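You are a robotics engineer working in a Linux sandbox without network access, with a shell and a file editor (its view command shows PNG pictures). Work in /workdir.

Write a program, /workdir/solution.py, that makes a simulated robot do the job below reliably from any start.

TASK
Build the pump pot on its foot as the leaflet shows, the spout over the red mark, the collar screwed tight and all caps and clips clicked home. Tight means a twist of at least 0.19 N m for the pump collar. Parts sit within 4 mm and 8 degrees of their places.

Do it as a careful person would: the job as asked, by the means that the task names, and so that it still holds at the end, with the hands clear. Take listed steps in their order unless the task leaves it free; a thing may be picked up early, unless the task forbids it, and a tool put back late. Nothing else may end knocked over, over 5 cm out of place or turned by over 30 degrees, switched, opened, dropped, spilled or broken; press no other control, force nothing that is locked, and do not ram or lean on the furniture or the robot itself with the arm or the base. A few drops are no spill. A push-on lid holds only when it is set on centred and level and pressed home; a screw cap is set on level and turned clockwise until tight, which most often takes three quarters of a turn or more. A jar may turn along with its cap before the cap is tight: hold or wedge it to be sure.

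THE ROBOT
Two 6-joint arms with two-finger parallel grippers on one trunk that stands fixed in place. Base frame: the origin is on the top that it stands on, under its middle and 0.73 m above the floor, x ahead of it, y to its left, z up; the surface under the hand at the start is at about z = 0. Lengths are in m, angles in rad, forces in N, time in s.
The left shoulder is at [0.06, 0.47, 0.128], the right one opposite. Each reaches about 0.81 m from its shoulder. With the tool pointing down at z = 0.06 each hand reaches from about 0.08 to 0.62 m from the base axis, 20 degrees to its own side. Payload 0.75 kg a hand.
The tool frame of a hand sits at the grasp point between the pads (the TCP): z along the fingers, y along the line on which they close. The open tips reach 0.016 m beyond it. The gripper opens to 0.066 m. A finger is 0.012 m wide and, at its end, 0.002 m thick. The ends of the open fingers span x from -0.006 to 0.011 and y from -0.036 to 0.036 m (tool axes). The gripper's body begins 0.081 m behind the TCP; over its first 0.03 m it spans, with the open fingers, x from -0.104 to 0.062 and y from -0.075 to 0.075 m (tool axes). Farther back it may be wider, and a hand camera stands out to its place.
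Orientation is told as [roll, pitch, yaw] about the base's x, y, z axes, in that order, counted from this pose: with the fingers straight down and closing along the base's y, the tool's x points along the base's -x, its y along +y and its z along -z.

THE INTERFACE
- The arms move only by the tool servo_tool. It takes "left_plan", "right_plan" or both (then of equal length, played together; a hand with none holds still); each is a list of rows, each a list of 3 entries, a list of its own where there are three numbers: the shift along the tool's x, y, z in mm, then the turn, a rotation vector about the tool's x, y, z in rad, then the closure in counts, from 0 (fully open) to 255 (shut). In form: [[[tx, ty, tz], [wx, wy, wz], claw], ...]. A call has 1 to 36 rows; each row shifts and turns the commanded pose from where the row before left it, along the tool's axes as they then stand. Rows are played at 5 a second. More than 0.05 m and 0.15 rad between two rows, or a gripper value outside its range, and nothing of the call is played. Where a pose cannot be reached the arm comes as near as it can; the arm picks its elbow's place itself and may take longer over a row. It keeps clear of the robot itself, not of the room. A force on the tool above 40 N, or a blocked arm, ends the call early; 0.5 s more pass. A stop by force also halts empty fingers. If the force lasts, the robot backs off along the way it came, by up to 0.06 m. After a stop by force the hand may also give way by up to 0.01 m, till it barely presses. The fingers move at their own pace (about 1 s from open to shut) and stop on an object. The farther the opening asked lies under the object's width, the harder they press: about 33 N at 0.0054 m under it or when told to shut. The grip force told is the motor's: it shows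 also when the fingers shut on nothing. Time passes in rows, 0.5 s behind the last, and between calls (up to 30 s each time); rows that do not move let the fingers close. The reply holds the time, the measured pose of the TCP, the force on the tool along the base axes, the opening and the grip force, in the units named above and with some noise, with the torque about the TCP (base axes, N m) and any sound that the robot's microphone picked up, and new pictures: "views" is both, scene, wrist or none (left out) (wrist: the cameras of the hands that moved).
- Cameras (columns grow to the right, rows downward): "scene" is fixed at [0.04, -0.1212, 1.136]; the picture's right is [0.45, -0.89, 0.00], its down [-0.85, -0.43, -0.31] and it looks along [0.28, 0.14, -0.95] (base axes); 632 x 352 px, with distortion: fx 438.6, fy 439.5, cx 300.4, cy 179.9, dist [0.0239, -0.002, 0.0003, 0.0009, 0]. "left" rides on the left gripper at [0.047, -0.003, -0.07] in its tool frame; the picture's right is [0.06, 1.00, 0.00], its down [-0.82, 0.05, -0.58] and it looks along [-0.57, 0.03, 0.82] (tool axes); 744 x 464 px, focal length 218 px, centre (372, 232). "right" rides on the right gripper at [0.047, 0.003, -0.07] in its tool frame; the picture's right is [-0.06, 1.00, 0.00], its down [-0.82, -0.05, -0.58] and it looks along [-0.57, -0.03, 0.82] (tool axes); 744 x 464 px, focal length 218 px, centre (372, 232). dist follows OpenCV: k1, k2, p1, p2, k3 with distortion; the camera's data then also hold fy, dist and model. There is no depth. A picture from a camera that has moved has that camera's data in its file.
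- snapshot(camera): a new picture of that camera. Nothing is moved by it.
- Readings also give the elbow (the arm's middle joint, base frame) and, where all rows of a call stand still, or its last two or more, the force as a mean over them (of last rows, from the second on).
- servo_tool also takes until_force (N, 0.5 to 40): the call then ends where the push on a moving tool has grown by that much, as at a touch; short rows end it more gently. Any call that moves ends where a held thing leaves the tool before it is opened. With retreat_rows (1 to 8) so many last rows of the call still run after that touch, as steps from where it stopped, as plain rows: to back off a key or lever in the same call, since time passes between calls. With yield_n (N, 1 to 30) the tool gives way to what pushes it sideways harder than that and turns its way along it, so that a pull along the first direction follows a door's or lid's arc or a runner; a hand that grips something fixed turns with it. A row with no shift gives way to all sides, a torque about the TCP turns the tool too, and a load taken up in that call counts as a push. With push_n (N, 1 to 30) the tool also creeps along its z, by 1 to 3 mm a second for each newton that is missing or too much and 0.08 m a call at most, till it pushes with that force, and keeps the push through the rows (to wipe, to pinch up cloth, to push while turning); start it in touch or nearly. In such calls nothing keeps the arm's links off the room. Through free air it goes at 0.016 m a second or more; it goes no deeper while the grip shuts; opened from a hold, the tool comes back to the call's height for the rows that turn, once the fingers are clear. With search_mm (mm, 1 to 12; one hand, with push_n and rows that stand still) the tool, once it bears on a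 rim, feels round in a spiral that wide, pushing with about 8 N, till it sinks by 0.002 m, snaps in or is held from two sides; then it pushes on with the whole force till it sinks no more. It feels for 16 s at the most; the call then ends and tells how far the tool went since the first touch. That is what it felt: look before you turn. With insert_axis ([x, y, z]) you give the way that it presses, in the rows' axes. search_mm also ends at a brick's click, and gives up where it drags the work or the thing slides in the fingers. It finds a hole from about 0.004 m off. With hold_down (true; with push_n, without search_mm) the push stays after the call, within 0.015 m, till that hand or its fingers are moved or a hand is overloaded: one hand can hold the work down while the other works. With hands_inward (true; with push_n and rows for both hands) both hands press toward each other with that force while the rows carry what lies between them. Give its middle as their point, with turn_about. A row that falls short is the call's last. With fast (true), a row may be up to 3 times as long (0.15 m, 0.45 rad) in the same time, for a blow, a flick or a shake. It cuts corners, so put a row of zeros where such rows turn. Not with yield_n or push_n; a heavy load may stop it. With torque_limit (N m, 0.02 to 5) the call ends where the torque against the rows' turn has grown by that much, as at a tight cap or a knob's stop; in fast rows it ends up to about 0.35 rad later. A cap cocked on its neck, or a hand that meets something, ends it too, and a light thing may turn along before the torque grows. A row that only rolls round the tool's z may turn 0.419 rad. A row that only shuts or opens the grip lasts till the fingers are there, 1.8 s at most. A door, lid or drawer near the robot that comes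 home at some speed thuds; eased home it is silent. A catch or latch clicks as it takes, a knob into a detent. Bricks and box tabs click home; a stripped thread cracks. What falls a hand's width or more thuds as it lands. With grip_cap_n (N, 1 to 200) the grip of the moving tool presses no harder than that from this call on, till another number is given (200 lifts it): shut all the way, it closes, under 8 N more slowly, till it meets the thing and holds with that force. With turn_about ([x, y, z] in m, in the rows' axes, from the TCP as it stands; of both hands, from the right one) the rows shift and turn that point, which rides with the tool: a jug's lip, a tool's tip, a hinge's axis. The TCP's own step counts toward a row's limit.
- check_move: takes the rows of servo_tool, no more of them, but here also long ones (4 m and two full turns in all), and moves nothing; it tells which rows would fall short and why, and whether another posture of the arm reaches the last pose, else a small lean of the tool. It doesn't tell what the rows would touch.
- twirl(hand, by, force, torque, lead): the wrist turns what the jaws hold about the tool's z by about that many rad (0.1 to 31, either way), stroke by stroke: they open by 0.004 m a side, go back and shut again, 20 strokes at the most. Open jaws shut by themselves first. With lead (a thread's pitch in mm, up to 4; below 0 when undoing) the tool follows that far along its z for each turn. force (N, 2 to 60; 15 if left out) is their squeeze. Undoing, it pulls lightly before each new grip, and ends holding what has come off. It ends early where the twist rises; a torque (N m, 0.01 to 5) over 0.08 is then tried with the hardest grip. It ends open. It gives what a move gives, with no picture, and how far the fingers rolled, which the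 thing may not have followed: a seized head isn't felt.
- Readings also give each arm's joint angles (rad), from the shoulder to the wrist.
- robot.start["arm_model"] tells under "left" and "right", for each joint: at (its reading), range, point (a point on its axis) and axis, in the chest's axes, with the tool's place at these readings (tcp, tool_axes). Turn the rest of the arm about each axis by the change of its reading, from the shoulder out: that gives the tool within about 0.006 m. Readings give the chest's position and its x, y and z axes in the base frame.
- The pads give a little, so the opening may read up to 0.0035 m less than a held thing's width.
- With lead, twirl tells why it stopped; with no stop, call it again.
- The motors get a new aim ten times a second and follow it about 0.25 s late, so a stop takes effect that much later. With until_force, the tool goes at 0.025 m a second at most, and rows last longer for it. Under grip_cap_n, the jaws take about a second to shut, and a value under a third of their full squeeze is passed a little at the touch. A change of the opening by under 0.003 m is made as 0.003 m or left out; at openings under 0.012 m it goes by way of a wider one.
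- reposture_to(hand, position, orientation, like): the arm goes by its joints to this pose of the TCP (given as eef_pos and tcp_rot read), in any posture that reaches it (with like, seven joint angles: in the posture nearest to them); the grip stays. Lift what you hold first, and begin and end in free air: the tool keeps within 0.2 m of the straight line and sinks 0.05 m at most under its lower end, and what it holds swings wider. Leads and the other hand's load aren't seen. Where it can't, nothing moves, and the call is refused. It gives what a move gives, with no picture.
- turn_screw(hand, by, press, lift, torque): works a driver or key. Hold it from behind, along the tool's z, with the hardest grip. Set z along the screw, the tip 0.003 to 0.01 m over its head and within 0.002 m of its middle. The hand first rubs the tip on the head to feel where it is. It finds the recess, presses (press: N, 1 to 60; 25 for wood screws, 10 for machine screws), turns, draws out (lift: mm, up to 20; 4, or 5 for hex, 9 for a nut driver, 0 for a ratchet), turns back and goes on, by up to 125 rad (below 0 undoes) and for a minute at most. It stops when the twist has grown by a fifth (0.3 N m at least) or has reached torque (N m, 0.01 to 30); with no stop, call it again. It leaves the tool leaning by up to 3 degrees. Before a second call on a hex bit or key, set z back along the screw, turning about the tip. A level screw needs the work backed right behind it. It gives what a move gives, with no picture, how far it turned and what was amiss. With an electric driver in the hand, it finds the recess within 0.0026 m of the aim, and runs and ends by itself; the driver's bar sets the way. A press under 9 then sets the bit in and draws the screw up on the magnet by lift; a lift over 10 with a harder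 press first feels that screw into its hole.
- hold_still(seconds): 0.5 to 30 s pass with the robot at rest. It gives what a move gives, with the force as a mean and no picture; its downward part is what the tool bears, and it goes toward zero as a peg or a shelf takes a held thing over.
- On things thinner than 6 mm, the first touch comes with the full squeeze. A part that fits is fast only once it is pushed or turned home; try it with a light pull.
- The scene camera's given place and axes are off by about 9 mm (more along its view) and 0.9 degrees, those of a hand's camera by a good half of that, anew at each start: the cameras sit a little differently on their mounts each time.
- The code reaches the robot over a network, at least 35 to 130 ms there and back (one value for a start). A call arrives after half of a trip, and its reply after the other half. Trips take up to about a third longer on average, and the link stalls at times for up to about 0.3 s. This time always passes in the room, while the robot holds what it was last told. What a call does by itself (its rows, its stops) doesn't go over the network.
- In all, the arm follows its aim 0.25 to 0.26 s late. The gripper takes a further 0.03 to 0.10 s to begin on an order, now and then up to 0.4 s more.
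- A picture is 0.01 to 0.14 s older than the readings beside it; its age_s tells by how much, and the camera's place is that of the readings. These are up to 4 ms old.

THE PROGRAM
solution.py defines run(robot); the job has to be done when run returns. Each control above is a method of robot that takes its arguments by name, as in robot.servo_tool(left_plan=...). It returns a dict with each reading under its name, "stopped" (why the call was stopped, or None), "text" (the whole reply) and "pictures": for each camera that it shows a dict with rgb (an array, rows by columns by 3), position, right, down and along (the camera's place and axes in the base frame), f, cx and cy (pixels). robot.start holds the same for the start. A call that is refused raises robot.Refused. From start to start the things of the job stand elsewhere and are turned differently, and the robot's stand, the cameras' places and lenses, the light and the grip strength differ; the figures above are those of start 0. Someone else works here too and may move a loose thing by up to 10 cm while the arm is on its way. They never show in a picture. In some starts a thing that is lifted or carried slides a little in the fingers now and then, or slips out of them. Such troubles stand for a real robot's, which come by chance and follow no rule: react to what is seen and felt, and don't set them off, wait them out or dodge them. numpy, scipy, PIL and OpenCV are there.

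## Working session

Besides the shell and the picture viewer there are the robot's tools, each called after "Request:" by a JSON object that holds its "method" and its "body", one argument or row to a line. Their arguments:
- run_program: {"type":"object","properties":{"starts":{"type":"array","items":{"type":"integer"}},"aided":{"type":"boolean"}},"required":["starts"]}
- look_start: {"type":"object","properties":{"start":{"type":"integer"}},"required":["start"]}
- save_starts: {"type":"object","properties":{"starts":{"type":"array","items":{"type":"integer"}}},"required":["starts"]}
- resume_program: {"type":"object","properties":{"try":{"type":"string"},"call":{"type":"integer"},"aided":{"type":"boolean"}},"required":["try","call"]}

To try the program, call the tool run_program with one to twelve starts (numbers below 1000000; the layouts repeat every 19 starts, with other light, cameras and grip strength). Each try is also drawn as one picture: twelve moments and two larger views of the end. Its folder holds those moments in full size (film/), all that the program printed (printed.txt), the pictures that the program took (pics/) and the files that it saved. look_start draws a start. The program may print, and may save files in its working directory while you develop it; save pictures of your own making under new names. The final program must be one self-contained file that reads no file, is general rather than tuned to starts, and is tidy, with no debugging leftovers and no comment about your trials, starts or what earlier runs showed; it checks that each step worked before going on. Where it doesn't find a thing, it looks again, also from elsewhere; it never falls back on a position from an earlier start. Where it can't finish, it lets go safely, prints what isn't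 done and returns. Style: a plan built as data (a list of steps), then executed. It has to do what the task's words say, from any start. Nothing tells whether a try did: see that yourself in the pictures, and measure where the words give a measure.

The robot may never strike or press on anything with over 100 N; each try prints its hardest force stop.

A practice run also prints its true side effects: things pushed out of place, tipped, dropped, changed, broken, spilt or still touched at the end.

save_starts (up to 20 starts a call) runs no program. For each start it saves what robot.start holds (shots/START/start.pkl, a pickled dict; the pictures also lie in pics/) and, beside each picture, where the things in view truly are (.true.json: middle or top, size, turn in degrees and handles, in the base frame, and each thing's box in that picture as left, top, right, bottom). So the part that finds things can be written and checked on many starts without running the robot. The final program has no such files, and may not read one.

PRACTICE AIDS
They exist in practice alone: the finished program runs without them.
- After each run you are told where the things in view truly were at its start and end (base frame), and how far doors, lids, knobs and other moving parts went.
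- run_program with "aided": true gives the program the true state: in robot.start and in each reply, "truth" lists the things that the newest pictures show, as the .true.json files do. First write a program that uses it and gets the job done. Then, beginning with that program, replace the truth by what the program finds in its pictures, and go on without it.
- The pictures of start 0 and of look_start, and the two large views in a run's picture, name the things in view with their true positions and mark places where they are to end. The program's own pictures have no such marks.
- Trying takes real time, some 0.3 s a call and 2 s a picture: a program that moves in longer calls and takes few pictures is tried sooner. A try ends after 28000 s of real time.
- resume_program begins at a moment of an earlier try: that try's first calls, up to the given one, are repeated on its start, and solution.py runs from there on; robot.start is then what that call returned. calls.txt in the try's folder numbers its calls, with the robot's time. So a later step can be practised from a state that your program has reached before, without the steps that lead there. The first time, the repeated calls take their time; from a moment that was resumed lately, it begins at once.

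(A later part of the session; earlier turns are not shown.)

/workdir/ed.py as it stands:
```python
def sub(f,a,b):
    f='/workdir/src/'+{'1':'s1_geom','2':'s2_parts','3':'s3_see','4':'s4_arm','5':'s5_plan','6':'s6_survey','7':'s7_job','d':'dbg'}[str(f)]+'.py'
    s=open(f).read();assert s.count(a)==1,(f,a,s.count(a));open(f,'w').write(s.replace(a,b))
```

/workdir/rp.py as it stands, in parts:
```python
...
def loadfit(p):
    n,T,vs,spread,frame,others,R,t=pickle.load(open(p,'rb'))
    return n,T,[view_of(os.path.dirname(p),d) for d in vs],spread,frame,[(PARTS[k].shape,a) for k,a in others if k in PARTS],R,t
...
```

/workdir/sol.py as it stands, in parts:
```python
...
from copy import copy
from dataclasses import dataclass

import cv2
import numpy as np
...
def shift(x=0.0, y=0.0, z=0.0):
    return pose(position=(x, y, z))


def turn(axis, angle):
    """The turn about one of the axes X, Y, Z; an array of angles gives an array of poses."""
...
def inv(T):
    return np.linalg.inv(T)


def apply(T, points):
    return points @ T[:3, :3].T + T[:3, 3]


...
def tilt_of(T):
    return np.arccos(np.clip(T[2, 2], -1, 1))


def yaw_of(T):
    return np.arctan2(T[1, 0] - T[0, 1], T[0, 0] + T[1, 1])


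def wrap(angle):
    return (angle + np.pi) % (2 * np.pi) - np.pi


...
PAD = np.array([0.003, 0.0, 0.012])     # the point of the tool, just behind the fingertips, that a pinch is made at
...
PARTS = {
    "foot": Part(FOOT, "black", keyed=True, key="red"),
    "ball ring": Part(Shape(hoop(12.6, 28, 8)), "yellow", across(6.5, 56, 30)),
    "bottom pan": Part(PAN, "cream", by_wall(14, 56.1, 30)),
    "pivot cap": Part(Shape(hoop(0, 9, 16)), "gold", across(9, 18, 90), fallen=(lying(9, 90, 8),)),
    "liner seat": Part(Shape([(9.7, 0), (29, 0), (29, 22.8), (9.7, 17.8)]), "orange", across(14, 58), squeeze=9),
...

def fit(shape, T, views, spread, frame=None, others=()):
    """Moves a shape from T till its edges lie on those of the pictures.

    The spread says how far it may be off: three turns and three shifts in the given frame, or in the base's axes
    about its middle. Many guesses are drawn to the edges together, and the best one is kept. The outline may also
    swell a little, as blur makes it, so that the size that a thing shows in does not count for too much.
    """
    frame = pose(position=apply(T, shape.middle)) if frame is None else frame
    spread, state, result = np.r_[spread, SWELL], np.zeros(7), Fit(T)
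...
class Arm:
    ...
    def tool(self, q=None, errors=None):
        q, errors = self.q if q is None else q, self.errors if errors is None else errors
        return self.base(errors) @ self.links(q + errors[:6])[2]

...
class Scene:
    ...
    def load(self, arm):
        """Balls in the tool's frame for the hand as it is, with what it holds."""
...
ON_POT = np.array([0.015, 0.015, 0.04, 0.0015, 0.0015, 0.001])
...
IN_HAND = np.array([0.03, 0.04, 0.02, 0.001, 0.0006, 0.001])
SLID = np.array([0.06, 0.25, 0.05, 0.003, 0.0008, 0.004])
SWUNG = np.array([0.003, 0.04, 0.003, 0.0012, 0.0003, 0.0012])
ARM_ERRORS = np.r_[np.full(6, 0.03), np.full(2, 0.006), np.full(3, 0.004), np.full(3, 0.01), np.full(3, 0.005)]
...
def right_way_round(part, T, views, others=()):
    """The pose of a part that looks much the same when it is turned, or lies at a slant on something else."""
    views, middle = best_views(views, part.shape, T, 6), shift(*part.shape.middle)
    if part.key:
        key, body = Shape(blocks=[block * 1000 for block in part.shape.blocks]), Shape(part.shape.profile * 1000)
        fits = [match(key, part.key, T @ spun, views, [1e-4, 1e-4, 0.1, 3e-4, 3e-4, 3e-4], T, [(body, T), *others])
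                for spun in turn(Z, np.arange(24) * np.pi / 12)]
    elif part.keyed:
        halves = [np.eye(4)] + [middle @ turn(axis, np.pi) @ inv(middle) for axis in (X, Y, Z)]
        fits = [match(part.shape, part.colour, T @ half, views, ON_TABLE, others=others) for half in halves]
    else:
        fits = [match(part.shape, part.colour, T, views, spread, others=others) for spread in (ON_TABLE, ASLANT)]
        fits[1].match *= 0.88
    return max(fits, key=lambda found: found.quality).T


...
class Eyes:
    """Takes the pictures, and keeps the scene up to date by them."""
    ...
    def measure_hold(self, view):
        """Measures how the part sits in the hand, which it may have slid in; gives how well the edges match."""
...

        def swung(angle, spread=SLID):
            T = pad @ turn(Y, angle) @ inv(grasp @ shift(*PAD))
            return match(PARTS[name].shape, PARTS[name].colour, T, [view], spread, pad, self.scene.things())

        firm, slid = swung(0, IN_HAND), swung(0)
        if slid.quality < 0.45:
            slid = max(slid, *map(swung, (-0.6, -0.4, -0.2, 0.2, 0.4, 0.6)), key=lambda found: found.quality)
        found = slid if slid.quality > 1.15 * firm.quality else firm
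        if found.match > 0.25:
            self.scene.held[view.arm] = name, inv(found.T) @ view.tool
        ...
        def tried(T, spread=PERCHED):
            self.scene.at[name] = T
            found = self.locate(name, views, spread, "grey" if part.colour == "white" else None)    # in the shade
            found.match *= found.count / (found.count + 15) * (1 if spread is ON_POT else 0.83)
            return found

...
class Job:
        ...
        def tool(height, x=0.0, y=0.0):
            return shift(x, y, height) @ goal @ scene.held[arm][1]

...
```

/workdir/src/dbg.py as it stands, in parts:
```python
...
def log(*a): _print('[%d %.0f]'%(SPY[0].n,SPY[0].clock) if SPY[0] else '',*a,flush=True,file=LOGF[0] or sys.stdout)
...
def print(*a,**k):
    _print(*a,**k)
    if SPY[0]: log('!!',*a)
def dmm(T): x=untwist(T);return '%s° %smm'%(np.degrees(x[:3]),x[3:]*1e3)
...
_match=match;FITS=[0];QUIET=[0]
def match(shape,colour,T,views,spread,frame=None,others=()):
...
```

```bash
cd /workdir; cp -r src src_bak3; cat > e1.py <<'E'
from ed import sub
sub(6,'''        def swung(angle, spread=SLID):
            T = pad @ turn(Y, angle) @ inv(grasp @ shift(*PAD))
            return match(PARTS[name].shape, PARTS[name].colour, T, [view], spread, pad, self.scene.things())

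        firm, slid = swung(0, IN_HAND), swung(0)
        if slid.quality < 0.45:
            slid = max(slid, *map(swung, (-0.6, -0.4, -0.2, 0.2, 0.4, 0.6)), key=lambda found: found.quality)
        found = slid if slid.quality > 1.15 * firm.quality else firm
''','''        def tried(spread, sunk=0.0, swing=np.eye(4)):
            T = pad @ swing @ inv(pad) @ shift(z=-sunk) @ view.tool @ inv(grasp)
            return match(PARTS[name].shape, PARTS[name].colour, T, [view], spread, pad, self.scene.things())

        found = tried(IN_HAND)
        for doubted, sinkings, swings in ((1, [0], [np.eye(4)]), (0.45, [0], SWINGS), (0.42, (0.007, 0.014), SWINGS)):
            if found.quality < doubted:
                best = max((tried(SLID, sunk, swing) for sunk in sinkings for swing in swings), key=QUALITY)
                found = best if best.quality > 1.15 * found.quality else found
''')
sub(6,'''SWUNG = np''','''SWINGS = [*turn(Y, np.linspace(-0.6, 0.6, 7)), *turn(X, np.linspace(-0.6, 0.6, 6))]      # of a part in the fingers
SWUNG = np''')
sub(3,'''def fit(shape, T, views''','''QUALITY = attrgetter("quality")


def fit(shape, T, views''')
sub(1,'from dataclasses import dataclass\n','from dataclasses import dataclass\nfrom operator import attrgetter\n')
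E
python e1.py; sed -i 's/key=lambda found: found.quality/key=QUALITY/' src/s6_survey.py; cat src/s[0-9]*.py src/dbg.py > sol.py
cat > t26.py <<'E'
# replay measure_hold on saved first fits
import sys,re,time
from rp import *
runs=sorted(glob.glob('runs/%s'%sys.argv[1]))
for run in runs:
    seen=set()
    for p in sorted(glob.glob(run+'/fits/*.pkl')):
        d=pickle.load(open(p,'rb'))
        if d[4] is None or len(d[3])!=6 or not np.allclose(d[3],IN_HAND): continue
        n,T,views,spread,frame,others,R,t=loadfit(p);v=views[0]
        r0=sol._match(PARTS[n].shape,PARTS[n].colour,T,views,spread,frame,others)
        if r0.quality>.47: continue
        class S:
            held={v.arm:(n,inv(T)@v.tool)}
            def things(s): return others
        t0=time.time();m=Eyes(S()).measure_hold(v);T1=v.tool@inv(S.held[v.arm][1]);mid=PARTS[n].shape.middle
        print(run[-2:],os.path.basename(p)[:-4],'m %.2f c%.2f -> %.2f'%(r0.match,r0.colour,m),dmm(inv(frame)@T1@inv(T)@frame),'tilt %.0f'%np.degrees(tilt_of(T1)),*(['err',(apply(T1,mid)-t['centre'])*1e3,t['tilt']] if t else []),'%.0fs'%(time.time()-t0),flush=True)
E
export OMP_NUM_THREADS=1; (python t26.py '035_start[12]*' > v/o1.txt 2>&1 &) ; timeout 560 python t26.py '035_start3*' > v/o2.txt 2>&1; sleep 5; cat v/o1.txt v/o2.txt | sed 's/  */ /g'
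```

```text
19 0435_078_trimband m 0.27 c0.41 -> 0.68 [ 15.6 -11.5 1.6]° [-0.2 -0.2 -1.8]mm tilt 19 err [-3.5 -0.5 2. ] 19 1s
19 0872_368_bellows m 0.81 c0.48 -> 0.81 [-0. 0.3 0. ]° [-0. 0. 0.2]mm tilt 0 err [ 0.4 -0.6 0.1] 0 3s
19 1299_440_handle m 0.58 c0.79 -> 0.58 [-0.3 0.6 0.4]° [ 0.1 -0.1 -0.1]mm tilt 1 0s
19 1318_460_handle m 0.55 c0.79 -> 0.61 [ 6.3 2.9 -3.5]° [ 0.9 -0.4 -2.6]mm tilt 8 1s
21 0587_163_shoulder m 0.56 c0.80 -> 0.56 [-0.5 0.4 -0.1]° [ 0.2 -0.2 -0.9]mm tilt 0 err [ 2.3 -1.4 0.6] 0 3s
21 0592_171_shoulder m 0.51 c0.77 -> 0.51 [-0.2 2.6 0.7]° [-0.7 0.1 0.7]mm tilt 2 err [ 1.3 -2.9 -0.2] 2 8s
21 0600_180_shoulder m 0.54 c0.79 -> 0.57 [-0.2 1.8 0.6]° [ 0. -0.1 0.4]mm tilt 2 err [ 2.4 -1.8 0.4] 1 0s
21 0817_259_bellows m 0.84 c0.47 -> 0.84 [-0.2 -0.3 0.1]° [-2. 0.7 -2.3]mm tilt 2 err [ 2.1 -1.5 0.2] 2 3s
21 0820_267_bellows m 0.83 c0.49 -> 0.83 [-0.1 0.1 0. ]° [ 0.1 0. -0.2]mm tilt 1 err [ 1.2 -2.2 0.6] 1 3s
22 0125_012_bottompan m 0.59 c0.67 -> 0.59 [-0.1 0. -0.8]° [0.7 1.2 0.1]mm tilt 0 err [-3.7 -1.5 -0.8] 0 5s
22 0128_020_bottompan m 0.58 c0.73 -> 0.58 [ 0.1 -0. -0. ]° [ 0. -0. -0.1]mm tilt 0 err [-3.4 -0.1 0.1] 0 2s
22 0257_071_glassliner m 0.44 c0.94 -> 0.44 [ 0.1 -0.3 -0. ]° [-0.1 0.2 -0.7]mm tilt 1 err [-4.1 0.3 1. ] 1 3s
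22 0499_144_shoulder m 0.57 c0.74 -> 0.57 [-0.7 -1. -0.1]° [ 0.1 -0.2 0.2]mm tilt 1 err [-2.1 -1.6 0.3] 2 6s
22 0502_152_shoulder m 0.56 c0.81 -> 0.56 [0.2 0.2 0.1]° [0. 0.2 0.1]mm tilt 1 err [-3.8 -0.3 0.1] 1 0s
22 0509_155_shoulder m 0.57 c0.79 -> 0.57 [-0. 0. 0.1]° [ 0. -0. 0.]mm tilt 1 err [-3.6 -0.3 -0.1] 1 3s
22 0572_160_risertube m 0.55 c0.56 -> 0.55 [-0.3 0. 0.4]° [-2.2 -0.3 -0.7]mm tilt 82 err [-1.8 0.1 -0.3] 82 2s
22 0577_168_risertube m 0.65 c0.51 -> 0.65 [ 0.1 0. -0.2]° [-0.7 0.1 0.8]mm tilt 81 err [-4.9 0.1 -1.6] 82 2s
22 0625_181_risertube m 0.74 c0.58 -> 0.74 [-0. 0. 0.]° [-0. -0. 0.2]mm tilt 0 err [-4.2 -0.9 1.4] 0 1s
22 0632_190_risertube m 0.74 c0.62 -> 0.74 [ 0. 0.1 -0. ]° [ 0. 0. -0.]mm tilt 0 err [-4.2 -0. 0.7] 0 0s
22 0780_259_bellows m 0.67 c0.48 -> 0.67 [-0.1 0.1 0. ]° [-0.1 0.5 -1.4]mm tilt 1 err [-2.1 -0.9 0.6] 1 2s
22 0785_267_bellows m 0.61 c0.29 -> 0.61 [-0.4 0.3 0.2]° [ 0.2 0. -0.3]mm tilt 1 err [-3.5 -0.1 0.5] 1 3s
22 1236_346_handle m 0.50 c0.86 -> 0.50 [ 0.9 1.3 -0.7]° [-1. 0.4 -0.2]mm tilt 3 1s
22 1239_354_handle m 0.57 c0.77 -> 0.57 [-0.1 0.3 -0.2]° [-0.2 0.2 -0.7]mm tilt 1 1s
22 1245_363_handle m 0.53 c0.83 -> 0.53 [ 0. 0. -0.]° [-0.1 -0. -0.2]mm tilt 0 1s
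22 1265_376_handle m 0.55 c0.77 -> 0.55 [-0.4 1.6 0.1]° [0.1 0. 0. ]mm tilt 2 1s
25 0117_012_bottompan m 0.56 c0.83 -> 0.56 [-0.2 -0.2 0. ]° [-0. 0.6 -1.2]mm tilt 1 err [ 2.3 -3.8 -0.1] 0 0s
25 0253_059_glassliner m 0.50 c0.93 -> 0.50 [ 0.4 0.6 -0. ]° [-0.3 -0.2 -0.3]mm tilt 2 err [ 1.9 -4.5 -0.7] 2 0s
25 0717_225_bellows m 0.88 c0.36 -> 0.88 [-0.3 0.1 0.1]° [ 0.3 0.5 -1.3]mm tilt 1 err [-0.6 -5.4 1. ] 1 2s
25 0720_233_bellows m 0.83 c0.29 -> 0.83 [-0. 0.1 0. ]° [ 0.1 0. -0.1]mm tilt 1 err [ 0.6 -4.1 0.9] 1 3s
25 1156_327_handle m 0.52 c0.86 -> 0.52 [-0.2 2.9 -0.1]° [-1. -0.1 -0.5]mm tilt 3 1s
26 0722_153_bellows m 0.34 c0.29 -> 0.80 [-0.2 -0.3 0.2]° [-4.7 -1. -4.2]mm tilt 1 err [ 0.2 -0.2 0.7] 1 0s
26 0725_155_bellows m 0.67 c0.63 -> 0.67 [ 0. 0.1 -0. ]° [ 0.1 -0. -0.1]mm tilt 2 err [-0.1 1.1 0.6] 2 1s
26 1268_246_handle m 0.57 c0.77 -> 0.57 [-0.7 -0.5 -0.3]° [-0.3 0.1 0. ]mm tilt 1 1s
28 0633_145_risertube m 0.70 c0.62 -> 0.70 [-0.7 0.3 -0.4]° [ 0.4 -0.7 -0.7]mm tilt 81 err [ 6.6 0.6 -0.9] 81 1s
28 0824_209_bellows m 0.84 c0.52 -> 0.84 [-0.5 0.1 -0.2]° [ 0.1 -0.2 -1.2]mm tilt 1 err [ 5.3 1.9 -0.1] 0 1s
30 0766_174_bellows m 0.80 c0.42 -> 0.80 [0.1 0.1 0. ]° [-0.1 0.1 -0.3]mm tilt 1 err [ 1.2 -2.5 0.8] 1 3s
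30 1321_252_handle m 0.63 c0.71 -> 0.64 [0.3 0.6 0.2]° [ 0.4 -0.2 -0.7]mm tilt 1 0s
30 1328_261_handle m 0.61 c0.72 -> 0.61 [-0.2 1.3 0.1]° [-0.4 -0.1 0. ]mm tilt 1 1s
32 0126_012_bottompan m 0.63 c0.66 -> 0.63 [-0.1 0. 0.5]° [ 0.4 -0. 0.1]mm tilt 1 err [-3.6 3. 0.3] 1 4s
32 0129_020_bottompan m 0.62 c0.59 -> 0.62 [-0.2 0. -0. ]° [-0. 0. -0.2]mm tilt 1 err [-2. 3.6 0.4] 0 4s
32 0255_059_glassliner m 0.50 c0.94 -> 0.50 [ 0.6 0.1 -0.1]° [ 1.1 0.2 -0.3]mm tilt 1 err [-4.5 4.6 -0.1] 1 0s
32 0340_086_steeljacket m 0.27 c0.78 -> 0.48 [ 0.9 0.7 -0.8]° [ 2.6 0. 12.1]mm tilt 2 err [-2.3 3.7 2.5] 1 1s
32 0343_094_steeljacket m 0.36 c0.88 -> 0.65 [ 1.7 28.9 -3.9]° [ 7.9 1. 14.1]mm tilt 30 err [-1.7 2.7 -0.3] 30 3s
32 0348_103_steeljacket m 0.37 c0.88 -> 0.54 [ 3.8 -4.6 1.3]° [-2. 0. -1.]mm tilt 5 err [ 37.2 -27.1 4.4] 34 1s
32 0357_112_steeljacket m 0.23 c0.90 -> 0.46 [ 0.2 -1.6 1.5]° [-6.2 0.9 2.4]mm tilt 3 err [ 40.5 -32.1 -4.5] 40 1s
32 0365_121_steeljacket m 0.34 c0.88 -> 0.51 [-0.4 -1.7 -0.1]° [-8.1 2.2 16.5]mm tilt 2 err [ 42.3 -29.5 -18.3] 39 3s
32 0374_130_steeljacket m 0.31 c0.88 -> 0.52 [ 5.5 -6.9 4.1]° [-4.8 -0.7 9.8]mm tilt 10 err [ 45.1 -38.8 -12.1] 40 2s
32 0377_139_steeljacket m 0.19 c0.92 -> 0.44 [ 0.3 1.4 -1.6]° [ 3.5 -0.4 -2.2]mm tilt 1 err [ 13.9 -37.3 15.9] 32 3s
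34 0113_012_bottompan m 0.42 c0.60 -> 0.57 [ 0.4 -0.2 1.2]° [-1.5 0.7 6.9]mm tilt 1 err [ 0.4 -3.9 0.5] 1 5s
34 0116_020_bottompan m 0.58 c0.76 -> 0.59 [ 0.2 0. -0.1]° [0.1 0. 0. ]mm tilt 1 err [-0.6 -4.4 0. ] 1 2s
34 0216_065_linerseat m 0.84 c0.52 -> 0.84 [ 0.2 -0.4 -0. ]° [-0.1 0.3 1.6]mm tilt 2 err [-0.6 -5.4 -1.2] 1 1s
34 0253_080_glassliner m 0.49 c0.94 -> 0.50 [ 0.5 -0. -0.1]° [ 0.5 -0.5 -0.5]mm tilt 0 err [ 0.4 -3.9 0.9] 0 0s
34 0303_100_steeljacket m 0.44 c0.89 -> 0.55 [-0.5 -1.5 -2.8]° [-4.3 1.3 3.8]mm tilt 91 err [ 0.3 -3.9 0.1] 91 0s
34 0496_157_shoulder m 0.73 c0.61 -> 0.73 [-0.4 -0.1 0. ]° [-0.2 0.2 -0.8]mm tilt 0 err [ 0.6 -5.1 1.4] 1 3s
34 0560_173_risertube m 0.55 c0.56 -> 0.55 [ 0.1 0.3 -0.1]° [-0.4 -0.6 -0.4]mm tilt 82 err [ 0.8 -4.7 -0.3] 82 2s
34 0563_181_risertube m 0.72 c0.59 -> 0.72 [ 0. 0.3 -0. ]° [ 0. 0. -0.2]mm tilt 81 err [ 1.2 -3.3 0.2] 80 1s
34 1018_323_bellows m 0.80 c0.45 -> 0.81 [ 0.1 -0. 0. ]° [-0.1 0. -0. ]mm tilt 1 err [ 0.3 -5.7 0.4] 1 3s
34 1452_382_handle m 0.54 c0.72 -> 0.54 [-1. 0.6 -0.7]° [-0.7 -0.2 -0.8]mm tilt 1 3s
35 0122_012_bottompan m 0.58 c0.70 -> 0.58 [-0. -0. -1.4]° [ 1.1 1.3 -0.1]mm tilt 1 err [0.2 0.1 0. ] 1 5s
35 0318_073_steeljacket m 0.49 c0.89 -> 0.55 [-1.5 -0.6 -2.1]° [-3.5 0.9 3.9]mm tilt 90 err [-4.8 6.7 -0.2] 91 0s
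35 0433_090_trimband m 0.22 c0.41 -> 0.63 [16.6 -9.5 0.4]° [ 0.8 0.4 -0.5]mm tilt 19 err [-4.4 2.3 1.5] 19 1s
35 0469_100_trimband m 0.21 c0.35 -> 0.59 [-11.1 -19.1 -0.9]° [-1.6 0.6 1.4]mm tilt 22 err [-4. 2.6 0.2] 22 4s
35 0879_275_bellows m 0.78 c0.37 -> 0.78 [-0.2 -0.1 0. ]° [-0.1 0. -0.4]mm tilt 1 err [9.2 3.4 0.2] 1 3s
35 0882_283_bellows m 0.79 c0.37 -> 0.79 [-0.1 0. 0. ]° [0.1 0.1 0.1]mm tilt 1 err [ 3.1 3. -0.6] 1 3s
35 1023_337_collar m 0.29 c0.94 -> 0.71 [-7.6 -0.5 3.1]° [-0.9 -2.2 -4.5]mm tilt 8 err [ 9.4 4.9 -0.1] 8 0s
35 1333_373_handle m 0.51 c0.80 -> 0.51 [-0.1 0.6 0.5]° [-0.5 0.2 -2.4]mm tilt 3 err [1. 8.8 2. ] 1 3s
35 1338_381_handle m 0.55 c0.83 -> 0.54 [ 0.1 0. -0.4]° [0.1 0.4 0.7]mm tilt 1 err [-1.2 3.8 0.4] 2 0s
35 1363_401_handle m 0.51 c0.83 -> 0.51 [-0.1 2.4 -0.1]° [-0.1 -0.4 -0.5]mm tilt 3 err [1.5 3.6 0.2] 0 1s
```

```bash
cd /workdir; cat > t27.py <<'E'
import sys,re,time
from rp import *
for run in sorted(glob.glob('runs/%s'%sys.argv[1])):
    tags=[re.match(r'\[(\d+) ',l)[1] for l in open(run+'/log.txt') if re.match(r'\[\d+ \d+\] fit sight shoulder m| ',l) or ' fit sight shoulder  m' in l]
    out=[]
    for p in sorted(glob.glob(run+'/fits/*shoulder.pkl')):
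        d=pickle.load(open(p,'rb'))
        if d[4] is not None or not np.allclose(d[3],ON_POT) or d[7] is None or str(int(os.path.basename(p)[:4])) not in tags: continue
        n,T,views,spread,frame,others,R,t=loadfit(p)
        e=lambda T:np.degrees(wrap(yaw_of(T)-np.radians(t['yaw'])))
        row=[e(T),e(R)]
        for s in (.12,.25):
            r=sol._match(PARTS[n].shape,PARTS[n].colour,T,views,np.r_[spread[:2],s,spread[3:]],frame,others);row.append(e(r.T))
        out.append('%s n%d:'%(os.path.basename(p)[:4],r.count)+'/'.join('%.0f'%a for a in row))
    print(run[-2:],' | '.join(out),flush=True)
E
export OMP_NUM_THREADS=1; timeout 560 python t27.py '035_start*'
```

```text
19 0706 n355:1/1/1/1 | 0713 n397:1/0/0/0 | 0816 n265:0/1/1/1 | 0830 n300:1/1/-1/-1 | 0872 n299:1/1/4/9 | 0918 n401:1/1/4/0 | 0924 n429:1/0/0/0 | 0967 n276:0/1/1/1 | 1007 n240:1/1/1/1 | 1015 n284:1/0/0/0 | 1299 n18:2/2/4/10 | 1305 n60:2/2/2/0 | 1318 n73:2/1/1/1
21 0659 n546:-0/-0/-0/-0 | 0666 n567:-0/0/0/0 | 0770 n375:0/0/0/0 | 0820 n271:0/1/1/1 | 0905 n524:1/1/1/1 | 0911 n545:1/1/1/1 | 0959 n233:1/2/2/2 | 1003 n434:2/1/1/1 | 1044 n325:1/1/1/1 | 1050 n339:1/1/1/1 | 1333 n31:0/-0/-0/-0 | 1340 n135:-0/0/0/0
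22 0625 n0:0/0/0/0 | 0632 n70:0/0/0/0 | 0741 n407:0/-0/-0/-0 | 0785 n207:-0/-0/-0/-0 | 0829 n365:1/-2/-2/-2 | 0837 n378:-2/-2/-2/-2 | 0878 n327:-2/-1/1/1 | 0931 n72:-1/-0/-0/3 | 0938 n174:-1/-0/0/-0 | 1239 n13:2/2/2/1 | 1245 n40:2/2/2/2 | 1265 n48:2/2/2/1
25 0559 n0:-1/-1/-1/-1 | 0566 n78:-1/-1/-1/-1 | 0670 n302:-1/-1/-1/-1 | 0672 n362:-1/-1/-1/-1 | 0720 n329:-1/-0/-0/-0 | 0766 n468:-0/-0/-0/-0 | 0773 n480:-0/-0/-0/-0 | 0814 n392:-0/-0/-0/-0 | 0857 n283:-0/-0/-0/-0 | 0864 n325:-0/-0/-0/-0 | 1132 n18:2/3/2/1 | 1139 n49:2/2/1/-3 | 1156 n77:2/2/2/2
26 0555 n316:-1/-0/0/0 | 0562 n387:-0/-0/-0/-0 | 0659 n394:-0/-0/-0/-0 | 0725 n361:-0/0/0/0 | 0817 n562:0/0/0/0 | 0825 n600:0/0/0/0 | 0867 n501:0/0/0/0 | 0944 n376:0/-0/-0/-0 | 0951 n413:-0/-1/-1/-1 | 1271 n136:1/0/0/0 | 1278 n204:0/-2/-2/-2
28 0676 n48:3/2/-5/-6 | 0683 n220:2/0/1/1 | 0782 n481:0/-0/0/-0 | 0829 n355:-1/-1/-2/-2 | 0875 n249:-0/-0/-0/-0 | 0881 n273:-0/-0/-0/-0 | 0899 n270:-0/-0/-0/-0 | 0941 n207:-0/-0/-0/-0 | 1029 n473:-1/-0/-0/-0 | 1036 n476:-0/-0/-0/-0 | 1299 n135:2/1/1/1 | 1305 n212:1/1/2/2
29 0611 n328:-3/-0/-0/-0 | 0618 n359:-0/-1/-1/-1 | 0729 n387:-1/-0/-0/-0 | 0742 n411:-0/-0/-0/-0 | 0783 n430:-2/-1/-1/-1 | 0831 n416:0/-0/-0/-0 | 0836 n449:-0/-1/-1/-1 | 0878 n374:-1/-0/-0/-0 | 0921 n327:-0/-0/-0/-0 | 0928 n373:-0/-1/-1/-1 | 1228 n88:1/1/1/1 | 1235 n128:1/1/1/1
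30 0572 n0:-0/-0/-0/-0 | 0576 n105:-0/-1/-1/-1 | 0725 n255:-1/-1/3/3 | 0766 n214:-1/0/0/0 | 0807 n572:0/-0/-0/-0 | 0813 n568:-0/0/0/0 | 0860 n398:0/-0/-0/-0 | 0898 n312:-0/-0/-0/-0 | 0905 n324:-0/-0/-0/-0 | 1321 n12:1/1/1/1 | 1328 n21:1/1/1/1
32 
34 0601 n25:-1/-1/-1/-1 | 0608 n124:-1/-1/-1/-1 | 0779 n371:-1/0/0/0 | 0782 n238:0/-1/-0/0 | 0817 n447:-1/-0/-0/-0 | 0820 n389:-0/0/1/0 | 0863 n234:1/1/1/-6 | 0916 n398:-38/-37/-36/-37 | 0969 n673:1/1/1/1 | 0971 n675:-0/-1/-1/-1 | 1018 n305:-2/0/0/0 | 1064 n592:0/-0/-0/-0 | 1071 n597:-0/-0/-0/-0 | 1111 n556:-0/-0/-0/-0 | 1156 n317:-0/1/1/1 | 1163 n259:1/1/2/1 | 1455 n18:-0/-0/0/2 | 1461 n10:-0/-0/-0/-0
35 0615 n0:1/1/1/1 | 0622 n65:1/1/1/1 | 0830 n366:1/1/1/1 | 0832 n369:1/1/1/1 | 0882 n407:2/2/2/2 | 0930 n593:2/1/1/1 | 0937 n600:1/1/1/1 | 0979 n414:1/1/1/1 | 1026 n434:1/1/1/1 | 1033 n473:1/1/1/1 | 1042 n441:0/1/1/1 | 1338 n0:0/0/0/0 | 1345 n21:0/-2/-2/-2 | 1363 n27:0/-1/-2/-3
36 0634 n6:-0/-0/-0/-0 | 0641 n108:-0/0/0/0 | 0790 n265:0/0/0/0 | 0871 n266:1/4/4/4 | 0874 n270:4/4/7/7 | 0884 n290:5/5/5/5 | 0893 n288:5/4/4/6 | 0903 n275:6/6/6/6 | 0911 n274:8/10/10/3 | 0924 n270:10/9/9/9 | 0934 n268:9/8/8/8 | 0960 n265:8/7/7/7 | 0991 n266:8/9/9/9 | 1041 n257:10/11/11/11 | 1043 n265:11/14/14/14 | 1056 n259:14/12/12/12 | 1089 n257:12/13/13/13 | 1119 n262:13/10/10/10 | 1151 n260:12/12/12/12 | 1178 n267:12/11/11/11 | 1238 n261:15/17/19/18 | 1240 n255:17/20/19/19 | 1257 n249:20/19/19/19 | 1290 n260:18/18/18/18
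```

```bash
cd /workdir; for r in runs/03[2345]_*; do echo "$r: $(grep -c 'left the tool' $r/log.txt) $(grep '!!' $r/log.txt | sed 's/.*!! //' | cut -c1-70 | sort | uniq -c | tr -s ' ' | tr '\n' ';' | cut -c1-600)"; done; grep -h "MOVED" runs/035_*/log.txt | cut -c1-120
```

```text
runs/032_start0: 0  3 fit handle: the handle does not go into its place; 1 fit steel jacket: something near the steel jacket has been moved; 1 screw collar: the collar does not get tight;
runs/032_start1: 0  1 GAVE UP 11 fit spout; 4 fit spout: no hand can take the spout; 1 fit spout: the spout is not where it was; 1 fit steel jacket: the steel jacket does not sit in its place;
runs/032_start10: 0  1 GAVE UP 8 fit neck seal; 5 fit neck seal: the right arm cannot go that way;
runs/032_start11: 0  1 align handle: the foot is nowhere to be seen; 1 align handle: the shoulder is not to be seen; 2 fit handle: the handle does not go into its place; 1 fit trim band: the left arm did not get where it was sent;
runs/032_start12: 0  1 BUILT;
runs/032_start13: 0  1 GAVE UP 11 fit spout; 1 fit spout: the right arm cannot reach that far; 4 fit spout: there is no place to put the spout down;
runs/032_start14: 0  1 BUILT; 1 FALSE ALARM the bellows does not sit in its place; 1 fit collar: the collar is not where it was; 1 fit riser tube: the spout is not where it was;
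runs/032_start2: 0  1 GAVE UP 11 fit spout; 4 fit spout: the foot is nowhere to be seen; 1 fit spout: the spout does not go into its place; 1 fit trim band: the trim band does not sit in its place;
runs/032_start4: 2  1 BUILT; 1 FALSE ALARM the bellows does not sit in its place; 2 align handle: the handle is not where it was; 1 align handle: the left arm was stopped: stopped in row 1 (left hand): ; 1 fit ball ring: the left hand is empty; 1 fit collar: the right hand is empty; 1 fit spout: the spout is not where it was;
runs/032_start5: 0  1 GAVE UP 5 fit glass liner; 4 fit glass liner: no hand can take the glass liner; 1 fit glass liner: the glass liner is not where it was;
runs/032_start6: 0  1 GAVE UP 9 fit shoulder; 1 fit shoulder: the left arm was stopped: stopped in row 32 (left hand):; 1 fit shoulder: the right arm cannot reach that far; 3 fit shoulder: the shoulder does not go into its place;
runs/032_start8: 0  1 BUILT; 3 align handle: the handle is not where it was; 1 screw collar: the collar does not get tight;
runs/033_start1: 0 
runs/033_start2: 0 
runs/033_start3: 0 
runs/034_start1: 0 
runs/034_start2: 0 
runs/034_start3: 0 
runs/034_start4: 0 
runs/035_start19: 0  1 BUILT; 1 fit steel jacket: the steel jacket is not where it was; 1 fit trim band: the trim band does not sit right in the hand;
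runs/035_start21: 0  1 BUILT; 1 fit collar: the right arm cannot reach that far; 1 fit shoulder: the shoulder is not where it was;
runs/035_start22: 0  1 BUILT; 1 fit shoulder: something near the shoulder has been moved;
runs/035_start25: 0  1 BUILT; 1 fit spout: the right arm cannot reach that far;
runs/035_start26: 0  1 BUILT;
runs/035_start28: 0  1 BUILT; 1 fit glass liner: the glass liner is not where it was; 1 fit liner seat: the fingers do not get round the liner seat;
runs/035_start29: 0  1 BUILT; 1 fit bottom pan: the bottom pan is not where it was; 1 fit neck seal: no hand can take the neck seal;
runs/035_start30: 0  1 BUILT; 1 fit steel jacket: the right arm cannot reach that far;
runs/035_start32: 0  1 GAVE UP 8 fit neck seal; 1 fit neck seal: the neck seal does not sit in its place; 1 fit neck seal: the neck seal is nowhere to be seen; 1 fit neck seal: the pot is not where it was; 2 fit neck seal: the right arm cannot go that way; 1 fit steel jacket: the steel jacket is not where it was;
runs/035_start34: 0  1 BUILT; 1 fit spout: the left arm cannot reach that far; 1 fit spout: the pot is not where it was; 1 fit spout: the right arm was stopped: stopped in row 11 (right hand): ;
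runs/035_start35: 0  1 BUILT; 1 fit spout: something near the spout has been moved; 1 fit trim band: the trim band does not sit right in the hand;
runs/035_start36: 0  1 GAVE UP 11 fit spout; 2 fit spout: no hand can take the spout; 1 fit spout: the right arm cannot reach that far; 2 fit spout: the spout does not go into its place; 1 fit steel jacket: the steel jacket is not where it was;
[305 397] MOVED steel jacket [0.174, 0.148, 0.054] [0.202, 0.171, 0.054]
[309 407] MOVED steel jacket [0.202, 0.171, 0.054] [0.217, 0.123, 0.054]
[558 694] MOVED pot shoulder [0.24, -0.255, 0.041] [0.207, -0.208, 0.041]
[203 267] MOVED wide glass liner [0.388, 0.337, 0.043] [0.389, 0.353, 0.044]
[136 208] MOVED bottom pan [0.293, 0.26, 0.014] [0.338, 0.298, 0.014]
[338 446] MOVED steel jacket [0.222, 0.172, 0.054] [0.224, 0.157, 0.054]
[283 400] MOVED steel jacket [0.47, 0.482, 0.054] [0.514, 0.361, 0.054]
[284 401] MOVED steel jacket [0.514, 0.361, 0.054] [0.531, 0.349, 0.054]
```

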